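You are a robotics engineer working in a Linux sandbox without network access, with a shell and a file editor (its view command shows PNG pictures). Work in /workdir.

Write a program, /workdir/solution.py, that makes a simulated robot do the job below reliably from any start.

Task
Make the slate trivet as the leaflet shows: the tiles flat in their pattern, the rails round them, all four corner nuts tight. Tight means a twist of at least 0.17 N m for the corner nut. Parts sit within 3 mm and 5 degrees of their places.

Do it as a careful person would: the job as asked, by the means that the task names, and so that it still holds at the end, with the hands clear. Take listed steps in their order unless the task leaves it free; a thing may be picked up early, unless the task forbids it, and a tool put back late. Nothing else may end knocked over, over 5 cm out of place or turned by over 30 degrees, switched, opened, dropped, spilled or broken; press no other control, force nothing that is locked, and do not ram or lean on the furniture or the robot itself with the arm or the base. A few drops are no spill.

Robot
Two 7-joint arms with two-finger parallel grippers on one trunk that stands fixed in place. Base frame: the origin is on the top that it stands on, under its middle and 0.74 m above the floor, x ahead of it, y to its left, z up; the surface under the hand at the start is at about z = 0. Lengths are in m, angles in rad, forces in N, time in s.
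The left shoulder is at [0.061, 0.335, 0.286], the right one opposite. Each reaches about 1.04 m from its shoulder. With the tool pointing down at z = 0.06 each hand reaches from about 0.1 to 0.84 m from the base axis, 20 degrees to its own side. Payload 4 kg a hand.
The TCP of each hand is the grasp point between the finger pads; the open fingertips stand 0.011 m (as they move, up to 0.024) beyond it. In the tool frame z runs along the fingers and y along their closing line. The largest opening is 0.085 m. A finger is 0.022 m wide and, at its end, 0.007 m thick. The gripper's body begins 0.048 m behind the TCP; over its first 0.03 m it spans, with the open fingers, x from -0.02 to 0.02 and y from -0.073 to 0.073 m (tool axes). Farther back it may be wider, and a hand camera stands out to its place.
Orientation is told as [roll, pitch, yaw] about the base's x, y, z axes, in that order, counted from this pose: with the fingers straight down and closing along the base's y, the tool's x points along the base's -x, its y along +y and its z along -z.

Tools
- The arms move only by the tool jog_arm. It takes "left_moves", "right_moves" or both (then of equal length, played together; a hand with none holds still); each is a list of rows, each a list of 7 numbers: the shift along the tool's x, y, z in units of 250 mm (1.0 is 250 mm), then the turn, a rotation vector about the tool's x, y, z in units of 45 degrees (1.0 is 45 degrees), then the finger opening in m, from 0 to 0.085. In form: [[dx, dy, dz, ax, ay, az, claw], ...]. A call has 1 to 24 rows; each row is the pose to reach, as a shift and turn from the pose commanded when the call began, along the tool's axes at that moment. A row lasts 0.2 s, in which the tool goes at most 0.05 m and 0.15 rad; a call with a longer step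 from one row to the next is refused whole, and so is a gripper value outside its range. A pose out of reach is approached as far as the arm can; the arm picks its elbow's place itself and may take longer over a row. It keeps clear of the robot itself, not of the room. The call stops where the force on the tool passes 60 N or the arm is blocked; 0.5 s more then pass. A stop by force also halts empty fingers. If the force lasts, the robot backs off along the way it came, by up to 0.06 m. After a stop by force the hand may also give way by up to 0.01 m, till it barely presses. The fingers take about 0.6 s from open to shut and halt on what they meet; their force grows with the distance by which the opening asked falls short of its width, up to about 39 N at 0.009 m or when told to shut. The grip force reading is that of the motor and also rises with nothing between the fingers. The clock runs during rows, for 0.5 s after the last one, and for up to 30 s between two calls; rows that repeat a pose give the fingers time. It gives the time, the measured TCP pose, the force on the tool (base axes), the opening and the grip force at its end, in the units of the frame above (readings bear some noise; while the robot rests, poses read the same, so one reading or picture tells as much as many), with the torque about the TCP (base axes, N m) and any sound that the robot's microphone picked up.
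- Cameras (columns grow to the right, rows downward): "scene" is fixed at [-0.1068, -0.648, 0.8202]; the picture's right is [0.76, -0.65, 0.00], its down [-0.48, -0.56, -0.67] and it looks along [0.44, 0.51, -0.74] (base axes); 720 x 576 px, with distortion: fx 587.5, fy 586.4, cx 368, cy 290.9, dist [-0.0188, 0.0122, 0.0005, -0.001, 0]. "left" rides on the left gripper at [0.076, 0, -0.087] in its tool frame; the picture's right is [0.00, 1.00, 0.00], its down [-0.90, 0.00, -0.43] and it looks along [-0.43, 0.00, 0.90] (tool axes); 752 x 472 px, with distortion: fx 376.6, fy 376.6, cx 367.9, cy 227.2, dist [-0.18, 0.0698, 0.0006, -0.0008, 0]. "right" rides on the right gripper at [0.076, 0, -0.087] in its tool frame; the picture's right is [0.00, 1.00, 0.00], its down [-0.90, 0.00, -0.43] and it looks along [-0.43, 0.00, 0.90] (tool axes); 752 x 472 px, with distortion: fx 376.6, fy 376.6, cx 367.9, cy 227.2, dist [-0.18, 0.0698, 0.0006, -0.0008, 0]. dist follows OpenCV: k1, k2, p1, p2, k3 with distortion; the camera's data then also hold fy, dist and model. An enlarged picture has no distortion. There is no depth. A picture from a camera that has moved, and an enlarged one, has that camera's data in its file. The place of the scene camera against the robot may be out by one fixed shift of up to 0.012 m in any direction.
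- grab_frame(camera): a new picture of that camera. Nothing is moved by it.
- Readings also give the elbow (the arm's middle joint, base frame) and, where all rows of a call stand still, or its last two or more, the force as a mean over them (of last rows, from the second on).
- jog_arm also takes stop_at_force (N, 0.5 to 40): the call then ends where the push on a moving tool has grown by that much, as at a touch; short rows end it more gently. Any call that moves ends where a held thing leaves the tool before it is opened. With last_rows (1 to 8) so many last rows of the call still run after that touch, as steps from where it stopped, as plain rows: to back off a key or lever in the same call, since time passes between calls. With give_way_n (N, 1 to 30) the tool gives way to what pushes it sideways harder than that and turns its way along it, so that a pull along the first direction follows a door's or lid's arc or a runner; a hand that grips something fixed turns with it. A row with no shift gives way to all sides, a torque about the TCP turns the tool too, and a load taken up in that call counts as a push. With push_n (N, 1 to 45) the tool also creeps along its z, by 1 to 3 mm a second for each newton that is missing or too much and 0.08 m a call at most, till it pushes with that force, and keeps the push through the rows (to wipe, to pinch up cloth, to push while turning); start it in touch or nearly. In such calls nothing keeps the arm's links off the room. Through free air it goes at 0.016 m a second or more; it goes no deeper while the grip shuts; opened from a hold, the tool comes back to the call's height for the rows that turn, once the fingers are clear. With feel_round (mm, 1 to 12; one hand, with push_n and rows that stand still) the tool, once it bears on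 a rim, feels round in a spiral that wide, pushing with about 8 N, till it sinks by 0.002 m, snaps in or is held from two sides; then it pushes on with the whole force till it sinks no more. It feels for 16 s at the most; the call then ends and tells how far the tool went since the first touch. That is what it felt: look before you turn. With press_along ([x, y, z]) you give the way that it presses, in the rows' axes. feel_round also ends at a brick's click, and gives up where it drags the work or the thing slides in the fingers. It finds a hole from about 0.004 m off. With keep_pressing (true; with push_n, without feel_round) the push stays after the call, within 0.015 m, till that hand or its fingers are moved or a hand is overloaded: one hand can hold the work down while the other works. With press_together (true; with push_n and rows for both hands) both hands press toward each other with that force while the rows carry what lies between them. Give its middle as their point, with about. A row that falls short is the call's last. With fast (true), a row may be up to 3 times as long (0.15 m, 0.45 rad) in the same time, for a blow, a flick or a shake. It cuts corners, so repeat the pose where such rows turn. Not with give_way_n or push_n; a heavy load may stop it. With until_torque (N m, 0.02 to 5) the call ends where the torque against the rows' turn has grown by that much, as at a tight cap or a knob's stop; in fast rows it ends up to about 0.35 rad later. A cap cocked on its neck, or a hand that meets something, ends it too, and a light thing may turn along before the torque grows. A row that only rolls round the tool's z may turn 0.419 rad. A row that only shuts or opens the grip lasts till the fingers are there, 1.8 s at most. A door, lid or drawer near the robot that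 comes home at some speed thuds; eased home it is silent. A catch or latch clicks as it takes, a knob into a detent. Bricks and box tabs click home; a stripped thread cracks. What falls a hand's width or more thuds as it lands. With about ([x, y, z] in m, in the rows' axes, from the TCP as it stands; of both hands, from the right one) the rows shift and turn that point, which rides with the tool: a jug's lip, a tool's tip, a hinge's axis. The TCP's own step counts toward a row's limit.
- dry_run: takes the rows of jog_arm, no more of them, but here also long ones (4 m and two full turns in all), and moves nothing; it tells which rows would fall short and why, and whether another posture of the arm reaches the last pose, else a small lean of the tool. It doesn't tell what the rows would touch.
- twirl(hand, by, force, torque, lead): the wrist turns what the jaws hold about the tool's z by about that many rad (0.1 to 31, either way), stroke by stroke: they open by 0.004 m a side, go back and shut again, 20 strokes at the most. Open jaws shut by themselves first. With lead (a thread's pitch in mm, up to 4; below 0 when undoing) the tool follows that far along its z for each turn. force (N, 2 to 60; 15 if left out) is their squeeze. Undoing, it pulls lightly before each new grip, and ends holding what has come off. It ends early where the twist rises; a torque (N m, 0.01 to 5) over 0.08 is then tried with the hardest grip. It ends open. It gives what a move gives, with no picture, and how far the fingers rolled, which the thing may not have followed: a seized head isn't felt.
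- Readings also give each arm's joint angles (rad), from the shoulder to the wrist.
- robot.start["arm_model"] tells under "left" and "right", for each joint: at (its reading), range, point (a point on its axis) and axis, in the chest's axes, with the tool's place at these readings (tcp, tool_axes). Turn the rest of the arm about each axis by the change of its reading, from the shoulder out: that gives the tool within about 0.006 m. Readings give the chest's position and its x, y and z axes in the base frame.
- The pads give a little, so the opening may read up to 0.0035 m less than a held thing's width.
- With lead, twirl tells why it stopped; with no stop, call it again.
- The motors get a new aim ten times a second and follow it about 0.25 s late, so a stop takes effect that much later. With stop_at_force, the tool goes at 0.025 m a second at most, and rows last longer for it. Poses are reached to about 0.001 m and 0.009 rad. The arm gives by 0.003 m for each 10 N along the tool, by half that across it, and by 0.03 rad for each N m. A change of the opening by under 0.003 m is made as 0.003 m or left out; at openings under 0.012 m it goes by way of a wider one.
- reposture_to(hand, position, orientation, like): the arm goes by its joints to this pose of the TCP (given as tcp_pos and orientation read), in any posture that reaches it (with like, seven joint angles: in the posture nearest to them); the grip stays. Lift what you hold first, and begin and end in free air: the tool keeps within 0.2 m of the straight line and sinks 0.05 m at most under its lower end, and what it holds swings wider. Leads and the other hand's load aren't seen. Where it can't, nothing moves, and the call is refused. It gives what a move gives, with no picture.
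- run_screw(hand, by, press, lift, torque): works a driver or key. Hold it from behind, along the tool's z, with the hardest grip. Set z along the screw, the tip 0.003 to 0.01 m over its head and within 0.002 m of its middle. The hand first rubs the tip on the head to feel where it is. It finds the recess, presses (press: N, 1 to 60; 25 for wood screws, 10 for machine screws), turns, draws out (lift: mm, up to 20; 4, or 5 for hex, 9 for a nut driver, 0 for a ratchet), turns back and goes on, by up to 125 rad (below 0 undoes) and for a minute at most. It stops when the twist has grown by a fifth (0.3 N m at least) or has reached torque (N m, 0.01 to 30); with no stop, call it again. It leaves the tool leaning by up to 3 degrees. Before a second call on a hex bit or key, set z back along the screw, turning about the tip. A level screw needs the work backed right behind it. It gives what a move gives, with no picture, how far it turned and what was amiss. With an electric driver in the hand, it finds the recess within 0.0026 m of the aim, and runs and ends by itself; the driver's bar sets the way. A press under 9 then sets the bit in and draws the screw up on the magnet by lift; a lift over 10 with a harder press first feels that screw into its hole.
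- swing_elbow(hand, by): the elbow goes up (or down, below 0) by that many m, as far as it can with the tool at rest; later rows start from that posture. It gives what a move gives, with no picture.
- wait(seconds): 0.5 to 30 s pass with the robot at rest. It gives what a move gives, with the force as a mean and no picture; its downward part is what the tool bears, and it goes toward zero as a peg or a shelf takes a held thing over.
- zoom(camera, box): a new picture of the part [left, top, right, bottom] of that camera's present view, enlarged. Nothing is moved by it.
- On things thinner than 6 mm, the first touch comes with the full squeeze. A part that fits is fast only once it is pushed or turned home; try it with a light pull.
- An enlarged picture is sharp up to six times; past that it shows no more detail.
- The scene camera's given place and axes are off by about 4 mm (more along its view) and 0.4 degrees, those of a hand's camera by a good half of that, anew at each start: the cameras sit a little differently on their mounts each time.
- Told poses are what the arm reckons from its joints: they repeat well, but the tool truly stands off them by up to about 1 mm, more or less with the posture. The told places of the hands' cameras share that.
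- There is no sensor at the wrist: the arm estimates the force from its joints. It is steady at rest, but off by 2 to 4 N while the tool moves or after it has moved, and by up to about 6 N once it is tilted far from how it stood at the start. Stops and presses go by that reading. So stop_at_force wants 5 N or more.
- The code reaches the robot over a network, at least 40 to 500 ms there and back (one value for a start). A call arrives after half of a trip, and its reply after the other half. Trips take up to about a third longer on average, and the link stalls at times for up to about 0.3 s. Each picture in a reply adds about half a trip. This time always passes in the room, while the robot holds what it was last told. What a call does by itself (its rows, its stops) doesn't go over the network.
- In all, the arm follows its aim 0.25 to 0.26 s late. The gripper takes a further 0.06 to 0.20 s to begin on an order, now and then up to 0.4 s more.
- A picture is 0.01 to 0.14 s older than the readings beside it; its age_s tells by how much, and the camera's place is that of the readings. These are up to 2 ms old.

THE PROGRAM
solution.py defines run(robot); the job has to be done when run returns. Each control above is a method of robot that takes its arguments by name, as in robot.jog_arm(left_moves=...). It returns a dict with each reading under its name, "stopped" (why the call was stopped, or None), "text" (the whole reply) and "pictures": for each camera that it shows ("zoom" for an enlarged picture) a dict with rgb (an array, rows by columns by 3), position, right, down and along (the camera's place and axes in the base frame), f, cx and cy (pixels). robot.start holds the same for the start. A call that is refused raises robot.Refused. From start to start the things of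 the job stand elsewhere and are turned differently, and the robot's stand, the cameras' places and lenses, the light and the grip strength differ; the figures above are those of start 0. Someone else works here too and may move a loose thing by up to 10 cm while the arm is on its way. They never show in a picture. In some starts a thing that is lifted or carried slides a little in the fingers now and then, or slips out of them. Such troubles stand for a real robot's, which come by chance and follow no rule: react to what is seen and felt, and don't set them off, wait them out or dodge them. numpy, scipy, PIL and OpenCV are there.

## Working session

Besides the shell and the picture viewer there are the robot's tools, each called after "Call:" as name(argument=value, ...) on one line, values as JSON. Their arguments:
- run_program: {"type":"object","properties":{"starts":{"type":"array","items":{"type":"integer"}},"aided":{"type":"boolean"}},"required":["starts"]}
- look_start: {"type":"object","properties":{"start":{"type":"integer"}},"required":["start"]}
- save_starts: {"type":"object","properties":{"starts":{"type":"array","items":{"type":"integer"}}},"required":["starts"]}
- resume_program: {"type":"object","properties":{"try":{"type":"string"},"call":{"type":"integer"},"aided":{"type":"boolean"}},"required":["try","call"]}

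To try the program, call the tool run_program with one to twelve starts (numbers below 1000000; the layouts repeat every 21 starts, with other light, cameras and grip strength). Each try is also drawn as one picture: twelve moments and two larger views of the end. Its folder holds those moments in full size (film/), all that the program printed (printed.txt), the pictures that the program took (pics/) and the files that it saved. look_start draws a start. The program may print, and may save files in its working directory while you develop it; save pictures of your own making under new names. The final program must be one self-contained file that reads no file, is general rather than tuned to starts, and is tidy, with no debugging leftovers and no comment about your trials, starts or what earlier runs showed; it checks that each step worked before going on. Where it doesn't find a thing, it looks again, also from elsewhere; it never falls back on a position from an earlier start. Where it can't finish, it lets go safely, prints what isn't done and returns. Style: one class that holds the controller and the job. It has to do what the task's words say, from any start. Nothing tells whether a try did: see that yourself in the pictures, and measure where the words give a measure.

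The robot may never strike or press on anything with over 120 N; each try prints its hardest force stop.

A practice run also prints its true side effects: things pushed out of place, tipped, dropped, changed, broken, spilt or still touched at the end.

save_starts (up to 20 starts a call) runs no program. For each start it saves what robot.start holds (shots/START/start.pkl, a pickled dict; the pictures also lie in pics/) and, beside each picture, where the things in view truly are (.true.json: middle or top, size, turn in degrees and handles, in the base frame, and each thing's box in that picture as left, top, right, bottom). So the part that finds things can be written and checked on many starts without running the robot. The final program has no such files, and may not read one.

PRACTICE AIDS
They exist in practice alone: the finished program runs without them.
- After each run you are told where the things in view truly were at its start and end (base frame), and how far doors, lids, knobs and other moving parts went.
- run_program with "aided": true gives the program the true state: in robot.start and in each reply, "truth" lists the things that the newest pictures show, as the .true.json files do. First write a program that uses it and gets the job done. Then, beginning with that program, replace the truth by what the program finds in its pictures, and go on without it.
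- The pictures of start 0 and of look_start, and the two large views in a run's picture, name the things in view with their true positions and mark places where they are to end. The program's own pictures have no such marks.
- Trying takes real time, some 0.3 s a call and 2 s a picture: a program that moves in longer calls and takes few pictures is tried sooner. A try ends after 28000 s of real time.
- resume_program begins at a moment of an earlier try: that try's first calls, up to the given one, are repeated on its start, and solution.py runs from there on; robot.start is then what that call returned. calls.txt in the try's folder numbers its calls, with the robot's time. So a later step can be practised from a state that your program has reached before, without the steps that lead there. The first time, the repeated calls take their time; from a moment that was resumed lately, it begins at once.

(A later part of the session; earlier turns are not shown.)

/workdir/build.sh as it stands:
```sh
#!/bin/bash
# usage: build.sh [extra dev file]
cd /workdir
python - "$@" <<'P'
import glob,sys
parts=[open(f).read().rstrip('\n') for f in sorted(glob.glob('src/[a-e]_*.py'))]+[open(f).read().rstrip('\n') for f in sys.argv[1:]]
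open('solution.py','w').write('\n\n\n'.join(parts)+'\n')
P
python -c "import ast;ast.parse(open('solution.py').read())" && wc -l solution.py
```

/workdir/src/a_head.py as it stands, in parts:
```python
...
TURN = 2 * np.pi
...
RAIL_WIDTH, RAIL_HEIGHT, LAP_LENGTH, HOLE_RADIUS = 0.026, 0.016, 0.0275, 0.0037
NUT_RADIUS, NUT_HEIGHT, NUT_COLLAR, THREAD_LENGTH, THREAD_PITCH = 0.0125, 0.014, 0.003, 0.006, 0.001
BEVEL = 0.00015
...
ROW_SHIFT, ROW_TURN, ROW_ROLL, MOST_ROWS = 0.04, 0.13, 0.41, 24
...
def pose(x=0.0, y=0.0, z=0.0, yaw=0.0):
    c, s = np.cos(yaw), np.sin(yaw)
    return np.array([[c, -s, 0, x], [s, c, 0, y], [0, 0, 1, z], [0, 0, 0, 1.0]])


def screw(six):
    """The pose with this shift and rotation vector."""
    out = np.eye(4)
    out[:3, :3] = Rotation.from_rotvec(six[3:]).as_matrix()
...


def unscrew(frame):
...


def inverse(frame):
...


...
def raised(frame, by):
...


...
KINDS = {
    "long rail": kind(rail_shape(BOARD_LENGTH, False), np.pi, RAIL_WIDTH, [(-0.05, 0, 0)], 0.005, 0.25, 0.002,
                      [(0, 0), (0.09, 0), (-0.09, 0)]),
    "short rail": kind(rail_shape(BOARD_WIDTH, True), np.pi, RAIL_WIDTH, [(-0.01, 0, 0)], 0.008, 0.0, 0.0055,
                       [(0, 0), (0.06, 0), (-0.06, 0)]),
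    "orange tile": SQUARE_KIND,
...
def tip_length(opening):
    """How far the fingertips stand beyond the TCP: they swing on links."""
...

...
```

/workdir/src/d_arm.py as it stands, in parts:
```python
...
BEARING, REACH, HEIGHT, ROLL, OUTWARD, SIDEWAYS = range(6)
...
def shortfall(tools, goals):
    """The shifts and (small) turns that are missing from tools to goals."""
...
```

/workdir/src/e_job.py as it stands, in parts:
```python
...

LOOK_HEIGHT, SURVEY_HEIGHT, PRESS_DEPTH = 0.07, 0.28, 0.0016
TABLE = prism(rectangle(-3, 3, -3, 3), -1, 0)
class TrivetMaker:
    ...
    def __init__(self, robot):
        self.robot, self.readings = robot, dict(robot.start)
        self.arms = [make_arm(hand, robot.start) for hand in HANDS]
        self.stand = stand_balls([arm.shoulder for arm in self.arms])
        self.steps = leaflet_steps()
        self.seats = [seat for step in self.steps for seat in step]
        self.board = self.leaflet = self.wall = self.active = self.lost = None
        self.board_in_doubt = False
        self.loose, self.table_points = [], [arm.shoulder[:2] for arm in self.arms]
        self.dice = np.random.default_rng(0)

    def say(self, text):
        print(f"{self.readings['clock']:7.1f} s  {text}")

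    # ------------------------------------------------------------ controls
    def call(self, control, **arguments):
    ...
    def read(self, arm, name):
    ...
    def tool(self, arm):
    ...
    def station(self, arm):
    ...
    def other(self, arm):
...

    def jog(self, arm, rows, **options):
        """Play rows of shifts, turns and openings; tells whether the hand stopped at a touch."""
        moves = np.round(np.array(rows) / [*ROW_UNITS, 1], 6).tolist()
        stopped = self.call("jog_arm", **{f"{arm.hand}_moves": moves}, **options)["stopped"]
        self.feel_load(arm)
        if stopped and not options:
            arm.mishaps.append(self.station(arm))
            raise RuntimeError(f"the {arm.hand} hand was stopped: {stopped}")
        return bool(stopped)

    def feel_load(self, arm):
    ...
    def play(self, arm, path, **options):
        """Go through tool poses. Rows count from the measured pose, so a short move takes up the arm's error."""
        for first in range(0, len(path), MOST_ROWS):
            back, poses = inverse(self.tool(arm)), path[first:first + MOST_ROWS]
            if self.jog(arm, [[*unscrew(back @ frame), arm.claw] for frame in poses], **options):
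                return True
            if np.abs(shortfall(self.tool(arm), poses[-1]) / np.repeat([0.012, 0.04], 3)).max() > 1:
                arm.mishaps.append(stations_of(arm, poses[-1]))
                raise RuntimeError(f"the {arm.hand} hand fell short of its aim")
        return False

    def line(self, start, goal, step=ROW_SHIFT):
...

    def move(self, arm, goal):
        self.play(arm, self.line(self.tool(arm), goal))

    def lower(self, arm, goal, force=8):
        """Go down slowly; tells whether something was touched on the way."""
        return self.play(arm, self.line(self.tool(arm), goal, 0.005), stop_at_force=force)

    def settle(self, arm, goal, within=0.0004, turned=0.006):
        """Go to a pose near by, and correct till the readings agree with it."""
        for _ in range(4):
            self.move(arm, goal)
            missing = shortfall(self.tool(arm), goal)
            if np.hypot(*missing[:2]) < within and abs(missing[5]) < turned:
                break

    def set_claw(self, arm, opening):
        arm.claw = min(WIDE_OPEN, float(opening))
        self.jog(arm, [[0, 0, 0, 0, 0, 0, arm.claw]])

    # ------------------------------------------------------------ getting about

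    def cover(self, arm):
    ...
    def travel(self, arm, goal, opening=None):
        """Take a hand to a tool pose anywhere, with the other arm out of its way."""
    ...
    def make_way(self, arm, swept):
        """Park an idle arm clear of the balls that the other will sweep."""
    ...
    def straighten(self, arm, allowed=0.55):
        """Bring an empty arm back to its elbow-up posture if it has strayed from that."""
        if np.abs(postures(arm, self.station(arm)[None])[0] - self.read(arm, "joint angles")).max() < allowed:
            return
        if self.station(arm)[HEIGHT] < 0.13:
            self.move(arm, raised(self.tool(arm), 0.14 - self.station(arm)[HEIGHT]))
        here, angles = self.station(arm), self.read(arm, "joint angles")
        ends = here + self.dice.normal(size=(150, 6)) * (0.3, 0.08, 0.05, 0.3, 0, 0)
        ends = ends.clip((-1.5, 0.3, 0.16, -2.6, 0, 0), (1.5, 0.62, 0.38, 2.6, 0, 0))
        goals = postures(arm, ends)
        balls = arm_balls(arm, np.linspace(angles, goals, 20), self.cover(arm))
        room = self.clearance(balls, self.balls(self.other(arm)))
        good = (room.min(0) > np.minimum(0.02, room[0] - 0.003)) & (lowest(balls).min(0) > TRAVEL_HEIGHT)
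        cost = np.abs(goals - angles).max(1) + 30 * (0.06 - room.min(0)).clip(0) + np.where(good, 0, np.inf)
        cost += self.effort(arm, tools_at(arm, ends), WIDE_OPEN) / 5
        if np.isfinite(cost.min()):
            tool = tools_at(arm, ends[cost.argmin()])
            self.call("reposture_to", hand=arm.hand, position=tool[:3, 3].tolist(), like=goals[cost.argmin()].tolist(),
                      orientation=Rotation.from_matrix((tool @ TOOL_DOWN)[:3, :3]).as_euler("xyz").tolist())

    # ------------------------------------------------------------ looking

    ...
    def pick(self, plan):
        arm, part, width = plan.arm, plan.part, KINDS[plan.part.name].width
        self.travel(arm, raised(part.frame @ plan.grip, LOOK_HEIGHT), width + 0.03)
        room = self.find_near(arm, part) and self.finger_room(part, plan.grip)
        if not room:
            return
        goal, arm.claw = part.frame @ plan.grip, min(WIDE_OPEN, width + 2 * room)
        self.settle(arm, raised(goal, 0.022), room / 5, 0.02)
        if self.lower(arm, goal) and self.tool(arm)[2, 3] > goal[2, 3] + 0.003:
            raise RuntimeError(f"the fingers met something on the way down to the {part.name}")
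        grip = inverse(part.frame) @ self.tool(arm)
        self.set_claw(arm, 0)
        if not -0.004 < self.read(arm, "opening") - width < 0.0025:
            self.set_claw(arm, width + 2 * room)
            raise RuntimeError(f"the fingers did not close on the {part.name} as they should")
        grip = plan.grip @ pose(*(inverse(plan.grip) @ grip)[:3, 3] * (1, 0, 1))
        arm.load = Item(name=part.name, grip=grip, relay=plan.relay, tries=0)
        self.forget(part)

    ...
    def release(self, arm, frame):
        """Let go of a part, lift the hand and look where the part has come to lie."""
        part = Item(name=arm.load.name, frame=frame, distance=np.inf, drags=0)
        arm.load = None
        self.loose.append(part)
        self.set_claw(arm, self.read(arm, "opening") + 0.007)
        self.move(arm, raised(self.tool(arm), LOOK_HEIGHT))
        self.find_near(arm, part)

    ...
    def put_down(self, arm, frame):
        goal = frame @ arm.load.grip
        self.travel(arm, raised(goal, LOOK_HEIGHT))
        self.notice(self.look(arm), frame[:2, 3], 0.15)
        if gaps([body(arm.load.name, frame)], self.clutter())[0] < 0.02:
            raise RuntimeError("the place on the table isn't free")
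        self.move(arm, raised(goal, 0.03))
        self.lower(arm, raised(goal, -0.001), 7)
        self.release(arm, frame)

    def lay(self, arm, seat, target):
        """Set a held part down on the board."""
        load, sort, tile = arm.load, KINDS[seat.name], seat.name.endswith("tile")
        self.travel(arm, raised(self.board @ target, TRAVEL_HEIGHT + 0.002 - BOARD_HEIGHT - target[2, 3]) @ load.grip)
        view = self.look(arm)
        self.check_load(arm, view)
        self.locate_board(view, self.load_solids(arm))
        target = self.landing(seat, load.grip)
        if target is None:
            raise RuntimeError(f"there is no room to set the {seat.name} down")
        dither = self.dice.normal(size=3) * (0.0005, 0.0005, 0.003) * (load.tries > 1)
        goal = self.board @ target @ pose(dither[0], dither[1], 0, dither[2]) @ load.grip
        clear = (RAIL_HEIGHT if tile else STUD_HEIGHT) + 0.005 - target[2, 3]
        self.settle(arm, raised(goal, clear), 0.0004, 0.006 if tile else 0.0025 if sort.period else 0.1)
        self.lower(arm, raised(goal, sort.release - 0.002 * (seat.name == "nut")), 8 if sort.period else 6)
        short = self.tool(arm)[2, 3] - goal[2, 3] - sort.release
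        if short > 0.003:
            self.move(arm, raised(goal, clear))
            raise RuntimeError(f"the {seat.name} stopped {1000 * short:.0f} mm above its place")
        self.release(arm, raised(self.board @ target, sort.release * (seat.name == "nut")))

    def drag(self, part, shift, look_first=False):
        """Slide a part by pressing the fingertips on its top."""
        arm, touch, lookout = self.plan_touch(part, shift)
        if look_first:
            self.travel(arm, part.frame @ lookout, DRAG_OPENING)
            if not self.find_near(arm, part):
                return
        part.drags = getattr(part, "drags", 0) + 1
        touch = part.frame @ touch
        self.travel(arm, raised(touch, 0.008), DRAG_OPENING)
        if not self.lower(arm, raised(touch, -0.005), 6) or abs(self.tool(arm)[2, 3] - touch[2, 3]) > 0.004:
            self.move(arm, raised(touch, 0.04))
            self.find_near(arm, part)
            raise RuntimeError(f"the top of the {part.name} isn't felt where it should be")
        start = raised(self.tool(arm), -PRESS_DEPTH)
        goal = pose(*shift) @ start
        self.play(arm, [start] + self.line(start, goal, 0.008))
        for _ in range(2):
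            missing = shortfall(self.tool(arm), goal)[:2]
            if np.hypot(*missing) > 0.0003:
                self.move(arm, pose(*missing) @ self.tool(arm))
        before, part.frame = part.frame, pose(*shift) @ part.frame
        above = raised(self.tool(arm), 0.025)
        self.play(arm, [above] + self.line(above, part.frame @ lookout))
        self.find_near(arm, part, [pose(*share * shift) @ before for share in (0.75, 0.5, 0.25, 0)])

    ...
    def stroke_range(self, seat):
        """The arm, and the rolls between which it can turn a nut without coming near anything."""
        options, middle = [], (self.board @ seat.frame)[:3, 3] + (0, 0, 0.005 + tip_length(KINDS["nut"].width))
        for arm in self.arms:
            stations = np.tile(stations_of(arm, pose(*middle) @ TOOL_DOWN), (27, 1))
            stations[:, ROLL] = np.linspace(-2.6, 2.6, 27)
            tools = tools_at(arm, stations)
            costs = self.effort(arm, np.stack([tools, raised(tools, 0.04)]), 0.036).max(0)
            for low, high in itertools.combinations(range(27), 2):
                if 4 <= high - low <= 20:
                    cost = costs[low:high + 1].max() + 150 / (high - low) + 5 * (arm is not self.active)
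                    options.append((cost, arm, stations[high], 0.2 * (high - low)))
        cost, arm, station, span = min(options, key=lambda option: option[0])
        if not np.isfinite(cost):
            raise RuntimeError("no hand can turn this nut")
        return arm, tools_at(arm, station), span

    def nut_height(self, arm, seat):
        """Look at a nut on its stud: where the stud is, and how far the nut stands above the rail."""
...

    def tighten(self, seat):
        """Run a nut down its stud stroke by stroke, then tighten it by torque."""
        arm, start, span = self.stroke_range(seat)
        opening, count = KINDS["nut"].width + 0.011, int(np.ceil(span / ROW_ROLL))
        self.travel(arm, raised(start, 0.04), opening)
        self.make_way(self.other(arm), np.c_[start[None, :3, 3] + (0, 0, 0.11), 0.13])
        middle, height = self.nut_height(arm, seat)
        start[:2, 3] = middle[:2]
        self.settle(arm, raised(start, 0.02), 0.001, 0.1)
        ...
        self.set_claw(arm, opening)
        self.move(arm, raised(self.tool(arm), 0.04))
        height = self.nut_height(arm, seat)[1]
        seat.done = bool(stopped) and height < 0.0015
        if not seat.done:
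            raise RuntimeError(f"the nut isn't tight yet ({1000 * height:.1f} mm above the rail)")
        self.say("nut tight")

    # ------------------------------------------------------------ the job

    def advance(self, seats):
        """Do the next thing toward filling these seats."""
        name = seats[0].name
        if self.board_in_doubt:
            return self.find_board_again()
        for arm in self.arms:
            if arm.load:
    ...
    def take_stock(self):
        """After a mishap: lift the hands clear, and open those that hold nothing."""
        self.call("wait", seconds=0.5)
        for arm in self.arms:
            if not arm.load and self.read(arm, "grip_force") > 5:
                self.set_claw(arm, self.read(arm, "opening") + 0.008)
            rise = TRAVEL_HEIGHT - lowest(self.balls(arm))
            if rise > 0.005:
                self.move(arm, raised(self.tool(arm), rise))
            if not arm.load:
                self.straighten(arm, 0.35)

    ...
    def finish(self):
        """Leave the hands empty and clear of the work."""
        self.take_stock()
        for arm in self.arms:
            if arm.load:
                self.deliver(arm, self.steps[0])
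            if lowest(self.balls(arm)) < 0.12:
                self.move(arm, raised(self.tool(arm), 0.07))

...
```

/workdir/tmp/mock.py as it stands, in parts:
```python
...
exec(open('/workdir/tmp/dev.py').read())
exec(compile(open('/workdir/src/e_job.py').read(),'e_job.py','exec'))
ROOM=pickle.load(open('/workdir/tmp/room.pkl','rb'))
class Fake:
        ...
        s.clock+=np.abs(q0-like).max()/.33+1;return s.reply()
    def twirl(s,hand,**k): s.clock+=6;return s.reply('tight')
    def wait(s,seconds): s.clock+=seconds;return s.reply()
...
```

```bash
cd /workdir && python - <<'P'
s=open('src/a_head.py').read()
s=s.replace("0.0125, 0.014, 0.003, 0.006, 0.001","0.0127, 0.014, 0.004, 0.006, 0.001")
open('src/a_head.py','w').write(s)

s=open('src/e_job.py').read()
def rep(a,b,n=1):
    global s
    assert s.count(a)==n,(a,s.count(a))
    s=s.replace(a,b)
rep("""        self.dice = np.random.default_rng(0)

    def say""","""        self.dice = np.random.default_rng(0)
        for arm in self.arms:
            arm.aim = self.tool(arm)

    def say""")
rep("""    def jog(self, arm, rows, **options):""",'''    def reckon(self, arm):
        """Keep track of the pose last commanded, from which rows count; the tool stands within a small step of it."""
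        error = unscrew(inverse(arm.aim) @ self.tool(arm))
        arm.aim = arm.aim @ screw(error * np.where(np.abs(error) > np.repeat([0.001, 0.009], 3), 1, 0.25))

    def jog(self, arm, rows, **options):''')
rep("""        self.feel_load(arm)
        if stopped and not options:""","""        arm.aim = arm.aim @ screw(rows[-1][:6])
        self.reckon(arm)
        self.feel_load(arm)
        if stopped and not options:""")
rep('''        """Go through tool poses. Rows count from the measured pose, so a short move takes up the arm's error."""
        for first in range(0, len(path), MOST_ROWS):
            back, poses = inverse(self.tool(arm)), path''','''        """Go through tool poses; tells whether the hand stopped at a touch."""
        for first in range(0, len(path), MOST_ROWS):
            back, poses = inverse(arm.aim), path''')
a=s.index("    def move(self, arm, goal):");b=s.index("    def set_claw")
s=s[:a]+'''    def move(self, arm, goal):
        self.play(arm, self.line(arm.aim, goal))

    def lift(self, arm, by):
        self.move(arm, raised(arm.aim, by))

    def lower(self, arm, height, force=8):
        """Go straight down slowly till the TCP is at this height; tells whether something was touched on the way."""
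        return self.play(arm, self.line(arm.aim, raised(arm.aim, height - arm.aim[2, 3]), 0.005), stop_at_force=force)

    def settle(self, arm, goal, within, turned):
        """Go to a pose near by. The arm moves in small steps, so it comes at the pose anew till the readings agree."""
        self.move(arm, goal)
        for _ in range(5):
            missing = shortfall(self.tool(arm), goal)
            if np.hypot(*missing[:2]) < within and abs(missing[5]) < turned:
                break
            side = self.dice.uniform(0, TURN)
            self.play(arm, [pose(0.003 * np.cos(side), 0.003 * np.sin(side), 0.002) @ goal @ pose(yaw=0.03), goal])

'''+s[b:]
rep("            self.move(arm, raised(self.tool(arm), 0.14 - self.station(arm)[HEIGHT]))","            self.lift(arm, 0.14 - self.station(arm)[HEIGHT])")
rep("""as_euler("xyz").tolist())
""","""as_euler("xyz").tolist())
            self.reckon(arm)
""")
rep("if self.lower(arm, goal) and self.tool","if self.lower(arm, goal[2, 3]) and self.tool")
rep("        self.move(arm, raised(self.tool(arm), LOOK_HEIGHT))\n        self.find_near","        self.lift(arm, LOOK_HEIGHT)\n        self.find_near")
rep("self.lower(arm, raised(goal, -0.001), 7)","self.lower(arm, goal[2, 3] - 0.001, 7)")
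rep("0.0004, 0.006 if tile else 0.0025 if sort.period else 0.1)","0.0005 if tile else 0.00035, 0.007 if tile else 0.004 if sort.period else 0.1)")
rep("""self.lower(arm, raised(goal, sort.release - 0.002 * (seat.name == "nut")), 8""","""self.lower(arm, goal[2, 3] + sort.release - 0.002 * (seat.name == "nut"), 8""")
rep("self.lower(arm, raised(touch, -0.005), 6)","self.lower(arm, touch[2, 3] - 0.005, 6)")
rep("""        start = raised(self.tool(arm), -PRESS_DEPTH)
        goal = pose(*shift) @ start
""","""        start = raised(arm.aim, -PRESS_DEPTH)
        goal = pose(*shift) @ self.tool(arm)
""")
rep("""        self.play(arm, [start] + self.line(start, goal, 0.008))""","""        self.play(arm, [start] + self.line(start, pose(*shift) @ start, 0.008))""")
rep("""            if np.hypot(*missing) > 0.0003:
                self.move(arm, pose(*missing) @ self.tool(arm))""","""            if np.hypot(*missing) > 0.0005:
                self.move(arm, pose(*missing) @ arm.aim)""")
rep("above = raised(self.tool(arm), 0.025)","above = raised(arm.aim, 0.025)")
rep("(0, 0, 0.005 + tip_length(KINDS[\"nut\"].width))","(0, 0, NUT_COLLAR + tip_length(KINDS[\"nut\"].width))")
a=s.index("    def tighten(self, seat):");b=s.index("    # ------------------------------------------------------------ the job")
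s=s[:a]+'''    def run_down(self, arm, span, opening):
        """Turn a nut stroke by stroke; tells whether it came to a stand.

        The shut jaws then ride over its knurls, so that their opening differs from stroke to stroke.
        """
        shares, widths, back = np.linspace(0, 1, int(np.ceil(span / ROW_ROLL)) + 1), [], 0.0
        for stroke in range(int(1.4 * THREAD_LENGTH / THREAD_PITCH * TURN / (span - 0.2)) + 3):
            length, rise = span - 0.2 * (stroke % 3), -THREAD_PITCH * (stroke > 0)
            rows = [(0, 0, opening)] + [(rise, share * back, opening) for share in shares] if stroke else []
            rows += [(rise, back, 0)] + [(rise + THREAD_PITCH, back + share * length, 0) for share in shares]
            self.jog(arm, [[0, 0, z, 0, 0, roll, claw] for z, roll, claw in rows])
            back = -length
            widths.append(self.read(arm, "opening"))
            if abs(widths[-1] - KINDS["nut"].width) > 0.004:
                raise RuntimeError("the fingers lost the nut")
            if np.ptp(widths) > 0.0012:
                break
        self.jog(arm, [[0, 0, 0, 0, 0, share * back / 2, opening] for share in shares])
        return np.ptp(widths) > 0.0012

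    def tighten(self, seat):
        """Run a nut down its stud, then tighten it by torque."""
        arm, start, span = self.stroke_range(seat)
        opening = KINDS["nut"].width + 0.011
        self.travel(arm, raised(start, 0.04), opening)
        self.make_way(self.other(arm), np.c_[start[None, :3, 3] + (0, 0, 0.11), 0.13])
        start[:2, 3] = self.nut_height(arm, seat)[0][:2]
        self.settle(arm, raised(start, 0.02), 0.0005, 0.1)
        if self.lower(arm, start[2, 3]) and self.tool(arm)[2, 3] > start[2, 3] + 0.003:
            raise RuntimeError("the fingers met something on the way down to the nut")
        stands = self.run_down(arm, span, opening)
        reply = self.call("twirl", hand=arm.hand, by=min(3.0, span), torque=NUT_TORQUE, force=40, lead=1000 * THREAD_PITCH)
        self.reckon(arm)
        self.set_claw(arm, opening)
        self.lift(arm, 0.04)
        height = self.nut_height(arm, seat)[1]
        seat.done = (stands or "twist" in str(reply["stopped"])) and height < THREAD_LENGTH / 2
        if not seat.done:
            raise RuntimeError(f"the nut isn't tight yet ({1000 * height:.1f} mm above the rail)")
        self.say(f"nut tight: {reply['stopped'] or 'the hardest grip turns it no further'}")

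'''+s[b:]
rep("LOOK_HEIGHT, SURVEY_HEIGHT, PRESS_DEPTH = 0.07, 0.28, 0.0016","LOOK_HEIGHT, SURVEY_HEIGHT, PRESS_DEPTH, NUT_TORQUE = 0.07, 0.28, 0.0016, 0.2")
rep("                self.move(arm, raised(self.tool(arm), rise))","                self.lift(arm, rise)")
rep("                self.move(arm, raised(self.tool(arm), 0.07))","                self.lift(arm, 0.07)")
open('src/e_job.py','w').write(s)
P
grep -n "self.tool(arm)" src/e_job.py; python tmp/mock.py 1
```

```text
24:            arm.aim = self.tool(arm)
44:        station, wrist = stations_of(arm, self.tool(arm)), arm.sign * self.read(arm, "joint angles")[6]
53:        error = unscrew(inverse(arm.aim) @ self.tool(arm))
70:            self.lost = Item(name=arm.load.name, frame=self.tool(arm) @ inverse(arm.load.grip))
80:            if np.abs(shortfall(self.tool(arm), poses[-1]) / np.repeat([0.012, 0.04], 3)).max() > 1:
104:            missing = shortfall(self.tool(arm), goal)
241:            block_fingers(view, self.tool(arm), min(WIDE_OPEN, self.read(arm, "opening")))
374:            arm.blank = Item(frame=inverse(self.tool(arm)) @ view.frame, blocked=0 * view.blocked, focal=view.focal,
388:                self.move(arm, raised(self.tool(arm), 0.02) @ pose(yaw=0.7 * np.sign(self.station(arm)[ROLL])))
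558:            stances = [(heading(self.tool(arm)) + np.pi + turn, 0.0) for arm in self.arms for turn in np.arange(0, TURN, TURN / 8)]
593:        if self.lower(arm, goal[2, 3]) and self.tool(arm)[2, 3] > goal[2, 3] + 0.003:
595:        grip = inverse(part.frame) @ self.tool(arm)
605:        return [body(arm.load.name, self.tool(arm) @ inverse(arm.load.grip))] if arm.load else []
609:        load, tool = arm.load, self.tool(arm)
679:        short = self.tool(arm)[2, 3] - goal[2, 3] - sort.release
695:        if not self.lower(arm, touch[2, 3] - 0.005, 6) or abs(self.tool(arm)[2, 3] - touch[2, 3]) > 0.004:
700:        goal = pose(*shift) @ self.tool(arm)
703:            missing = shortfall(self.tool(arm), goal)[:2]
787:        if self.lower(arm, start[2, 3]) and self.tool(arm)[2, 3] > start[2, 3] + 0.003:
   92.2 s  the left hand has no clear way
  361.3 s  relay black tile
  613.8 s  the nut isn't tight yet (0.0 mm above the rail)
  733.2 s  the nut isn't tight yet (0.0 mm above the rail)
  852.6 s  the nut isn't tight yet (0.0 mm above the rail)
  972.0 s  the nut isn't tight yet (0.0 mm above the rail)
 1095.4 s  the nut isn't tight yet (0.0 mm above the rail)
 1214.6 s  the nut isn't tight yet (0.0 mm above the rail)
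 1338.7 s  the nut isn't tight yet (0.0 mm above the rail)
 1457.9 s  the nut isn't tight yet (0.0 mm above the rail)
 1577.1 s  the nut isn't tight yet (0.0 mm above the rail)
 1577.1 s  giving up: too much has gone wrong with this step
 1582.1 s  not done: nut, nut, nut, nut
== start 1: clock 1582 cpu 13 calls 461 pics 80 repost 6 drags 12 minroom (0.005, 357)
```

```bash
cd /workdir && sed -i "s/return s.reply('tight')/return s.reply('the twist rose')/" tmp/mock.py && python tmp/mock.py 3 && ./build.sh tmp/devrun.py
```

```text
  470.7 s  no short rail can be found
  509.6 s  no short rail can be found
  550.6 s  no short rail can be found
 1207.3 s  the trivet is finished
== start 3: clock 1207 cpu 13 calls 412 pics 128 repost 15 drags 12 minroom (0.005, 139)
1857 solution.py
```

Call:
run_program(starts=[3,6])

```text
start 3: the program ran to its end; ended at 1062 s after 661 calls; force stops 0; side effects: none; picture: runs/020_start3/film.png
truly, at the start (base frame, m): trivet board middle [0.437, 0.022, 0.025], turned -90.0 degrees; long rail middle [0.177, 0.003, 0.008], turned -91.0 degrees; short rail middle [0.451, 0.224, 0.008], turned 9.0 degrees; long rail middle [0.26, -0.078, 0.008], turned -96.0 degrees; short rail middle [0.642, -0.383, 0.008], turned 107.0 degrees; orange square tile middle [0.15, 0.288, 0.006], turned 77.0 degrees; orange square tile middle [0.367, -0.479, 0.006], turned 168.0 degrees; green square tile middle [0.236, -0.37, 0.006], turned 99.0 degrees; green square tile middle [0.494, 0.343, 0.006], turned -86.0 degrees; beige corner tile middle [0.638, 0.271, 0.006], turned -89.0 degrees; beige corner tile middle [0.361, -0.235, 0.006], turned -161.0 degrees; beige corner tile middle [0.457, -0.269, 0.006], turned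 -102.0 degrees; beige corner tile middle [0.409, 0.502, 0.006], turned 164.0 degrees; black end tile middle [0.135, -0.217, 0.006], turned 112.0 degrees; grey end tile middle [0.271, 0.212, 0.006], turned -38.0 degrees; grey end tile middle [0.35, 0.363, 0.006], turned 174.0 degrees
truly, at the end (base frame, m): trivet board middle [0.437, 0.022, 0.025], turned -90.0 degrees; long rail middle [0.353, 0.022, 0.028], turned -90.0 degrees; short rail middle [0.438, 0.147, 0.028], turned -1.0 degrees; long rail middle [0.521, 0.022, 0.028], turned -90.0 degrees; short rail middle [0.437, -0.103, 0.028], turned 180.0 degrees; orange square tile middle [0.472, 0.022, 0.026], turned 45.0 degrees; orange square tile middle [0.402, 0.023, 0.026], turned 134.0 degrees; green square tile middle [0.436, -0.012, 0.026], turned 134.0 degrees; green square tile middle [0.437, 0.057, 0.026], turned -135.0 degrees; beige corner tile middle [0.475, 0.06, 0.026], turned 180.0 degrees; beige corner tile middle [0.4, 0.059, 0.026], turned -90.0 degrees; beige corner tile middle [0.399, -0.014, 0.026], turned 0.0 degrees; beige corner tile middle [0.475, -0.015, 0.026], turned 90.0 degrees; black end tile middle [0.473, -0.069, 0.026], turned 90.0 degrees; grey end tile middle [0.473, 0.113, 0.026], turned -91.0 degrees; grey end tile middle [0.402, -0.069, 0.026], turned 90.0 degrees
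  113.6 s  [48] the long rail stopped 26 mm above its place
  128.7 s  [61] the long rail stopped 26 mm above its place
  136.2 s  [69] the long rail stopped 28 mm above its place
  143.4 s  [77] the long rail stopped 28 mm above its place
  171.2 s  [101] long rail laid, 0.8 mm and 0.1 degrees off
  205.2 s  [123] long rail laid, 0.5 mm and 0.1 degrees off
  242.1 s  [148] orange tile laid, 0.3 mm and 0.8 degrees off
  281.1 s  [181] orange tile laid, 0.2 mm and 0.6 degrees off
  313.0 s  [205] green tile laid, 0.4 mm and 0.0 degrees off
  358.9 s  [241] green tile laid, 1.9 mm and 0.1 degrees off
  382.4 s  [260] beige tile laid, 0.4 mm and 0.2 degrees off
  425.1 s  [296] beige tile laid, 0.6 mm and 0.1 degrees off
  460.1 s  [322] beige tile laid, 0.2 mm and 0.3 degrees off
  484.9 s  [340] beige tile laid, 0.5 mm and 0.1 degrees off
  522.4 s  [372] black tile laid, 0.6 mm and 0.4 degrees off
  564.9 s  [406] black tile laid, 1.4 mm and 0.2 degrees off
  599.3 s  [437] grey tile laid, 0.9 mm and 0.4 degrees off
  624.1 s  [456] grey tile laid, 0.6 mm and 0.3 degrees off
  640.8 s  [470] short rail laid, 0.5 mm and 0.5 degrees off
  674.6 s  [495] short rail laid, 1.0 mm and 0.2 degrees off
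  687.1 s  [506] the nut stopped 7 mm above its place
  697.4 s  [517] the nut stopped 8 mm above its place
  705.9 s  [526] nut laid, 1.3 mm and 0.0 degrees off
  757.6 s  [539] nut tight: the hardest grip turns it no further
  773.5 s  [551] nut laid, 0.4 mm and 0.0 degrees off
  831.5 s  [568] the nut isn't tight yet (4.5 mm above the rail)
  882.1 s  [582] nut tight: the hardest grip turns it no further
  900.6 s  [593] the nut stopped 6 mm above its place
  911.7 s  [603] nut laid, 0.3 mm and 0.0 degrees off
  969.5 s  [618] nut tight: the hardest grip turns it no further
 1008.1 s  [646] nut laid, 0.7 mm and 0.0 degrees off
 1059.3 s  [659] nut tight: the hardest grip turns it no further
 1061.8 s  [661] the trivet is finished

start 6: the program ran to its end; ended at 1049 s after 685 calls; force stops 0; side effects: none; picture: runs/020_start6/film.png
truly, at the start (base frame, m): trivet board middle [0.447, 0.022, 0.025], turned -91.0 degrees; long rail middle [0.193, 0.029, 0.008], turned -99.0 degrees; short rail middle [0.412, 0.221, 0.008], turned 14.0 degrees; long rail middle [0.297, 0.012, 0.008], turned -92.0 degrees; short rail middle [0.449, -0.179, 0.008], turned -16.0 degrees; orange square tile middle [0.547, 0.435, 0.006], turned -114.0 degrees; orange square tile middle [0.169, -0.283, 0.006], turned 92.0 degrees; green square tile middle [0.413, -0.339, 0.006], turned -45.0 degrees; green square tile middle [0.267, 0.235, 0.006], turned -169.0 degrees; beige corner tile middle [0.564, 0.297, 0.006], turned -161.0 degrees; beige corner tile middle [0.274, -0.24, 0.006], turned 175.0 degrees; beige corner tile middle [0.659, -0.292, 0.006], turned 68.0 degrees; beige corner tile middle [0.33, 0.5, 0.006], turned -31.0 degrees; black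 end tile middle [0.162, -0.191, 0.006], turned -41.0 degrees; grey end tile middle [0.177, 0.23, 0.006], turned 20.0 degrees; grey end tile middle [0.348, 0.374, 0.006], turned -85.0 degrees
truly, at the end (base frame, m): trivet board middle [0.447, 0.021, 0.025], turned -91.0 degrees; long rail middle [0.53, 0.02, 0.028], turned -91.0 degrees; short rail middle [0.448, 0.146, 0.028], turned -1.0 degrees; long rail middle [0.363, 0.022, 0.028], turned -91.0 degrees; short rail middle [0.445, -0.104, 0.028], turned -1.0 degrees; orange square tile middle [0.412, 0.022, 0.026], turned 134.0 degrees; orange square tile middle [0.482, 0.02, 0.026], turned 134.0 degrees; green square tile middle [0.446, -0.014, 0.026], turned 44.0 degrees; green square tile middle [0.447, 0.056, 0.026], turned 133.0 degrees; beige corner tile middle [0.409, -0.016, 0.026], turned -1.0 degrees; beige corner tile middle [0.485, 0.056, 0.026], turned 179.0 degrees; beige corner tile middle [0.484, -0.016, 0.026], turned 89.0 degrees; beige corner tile middle [0.41, 0.058, 0.026], turned -91.0 degrees; black end tile middle [0.482, -0.071, 0.026], turned -91.0 degrees; grey end tile middle [0.41, -0.069, 0.026], turned 91.0 degrees; grey end tile middle [0.482, 0.109, 0.026], turned -91.0 degrees
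   98.0 s  [45] long rail laid, 0.3 mm and 0.2 degrees off
  115.4 s  [60] long rail laid, 0.6 mm and 0.3 degrees off
  149.2 s  [87] orange tile laid, 0.3 mm and 1.2 degrees off
  180.5 s  [115] orange tile laid, 0.2 mm and 0.2 degrees off
  206.1 s  [135] green tile laid, 0.1 mm and 0.3 degrees off
  235.3 s  [161] green tile laid, 0.3 mm and 0.6 degrees off
  263.1 s  [182] beige tile laid, 0.1 mm and 0.1 degrees off
  295.2 s  [204] beige tile laid, 0.6 mm and 0.1 degrees off
  323.1 s  [225] beige tile laid, 0.4 mm and 0.5 degrees off
  344.9 s  [238] the beige tile stopped 6 mm above its place
  359.9 s  [254] beige tile laid, 0.4 mm and 0.5 degrees off
  401.4 s  [289] black tile laid, 0.9 mm and 0.9 degrees off
  447.6 s  [328] black tile laid, 1.6 mm and 1.7 degrees off
  482.0 s  [357] grey tile laid, 0.4 mm and 0.3 degrees off
  519.7 s  [391] grey tile laid, 0.8 mm and 2.2 degrees off
  531.6 s  [402] the short rail stopped 7 mm above its place
  544.5 s  [414] the short rail stopped 7 mm above its place
  555.8 s  [426] the short rail stopped 7 mm above its place
  565.4 s  [436] the short rail stopped 7 mm above its place
  593.7 s  [462] short rail laid, 0.6 mm and 0.2 degrees off
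  606.0 s  [472] the short rail stopped 6 mm above its place
  613.4 s  [480] the short rail stopped 6 mm above its place
  619.9 s  [487] the short rail stopped 4 mm above its place
  626.4 s  [494] the short rail stopped 7 mm above its place
  647.9 s  [514] the short rail stopped 4 mm above its place
  659.2 s  [526] the short rail stopped 7 mm above its place
  667.2 s  [535] short rail laid, 0.4 mm and 0.5 degrees off
  682.5 s  [549] nut laid, 2.0 mm and 0.0 degrees off
  731.9 s  [562] nut tight: the hardest grip turns it no further
  751.9 s  [576] nut laid, 0.5 mm and 0.0 degrees off
  788.7 s  [588] the nut isn't tight yet (5.4 mm above the rail)
  830.6 s  [602] the nut isn't tight yet (3.8 mm above the rail)
  870.7 s  [615] nut tight: the hardest grip turns it no further
  893.5 s  [632] nut laid, 0.5 mm and 0.0 degrees off
  955.2 s  [648] nut tight: the hardest grip turns it no further
  983.9 s  [667] nut laid, 1.0 mm and 0.0 degrees off
 1041.2 s  [681] nut tight: the hardest grip turns it no further
 1048.8 s  [685] the trivet is finished
```

```bash
cd /workdir; python tmp/rp.py 20 526 600 2>&1 | head -5; ls runs
```

```text
526 705.9 grab r 0  [520.4 -104.6 137.7 | -0.00 -0.11 -162.49] op 0.0304 gf 0 F [ 0.9 -1.5  1.3] Tz -0.01  ['574_right.png']
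527 709.9 jog_ r 15  [520.0 -102.7 103.2 | 0.11 -0.23 -50.71] op 0.0352 gf 0 F [ 0.  -1.3  0.9] Tz 0.08  
528 709.9 grab r 0  [520.0 -102.7 103.2 | 0.11 -0.23 -50.71] op 0.0352 gf 0 F [ 0.  -1.3  0.9] Tz 0.08  ['576_right.png']
529 711.8 jog_ r 1  [519.9 -103.3 84.3 | 0.11 -0.17 -50.59] op 0.0352 gf 0 F [ 0.2 -1.7 -1.6] Tz 0.05  
530 713.4 jog_ r 5 {'stop_at_force': 8} [519.9 -103.6 63.8 | 0.11 -0.17 -50.59] op 0.0352 gf 0 F [-0.5  0.1  1. ] Tz 0.04  
002_start1
003_start1
004_start1
005_start1
007_start1
008_start1
009_start1
010_start1
011_start1
012_start1
013_start1
014_start1
015_start1
016_start1
017_start1
018_start1
019_start1
020_start3
020_start6
```

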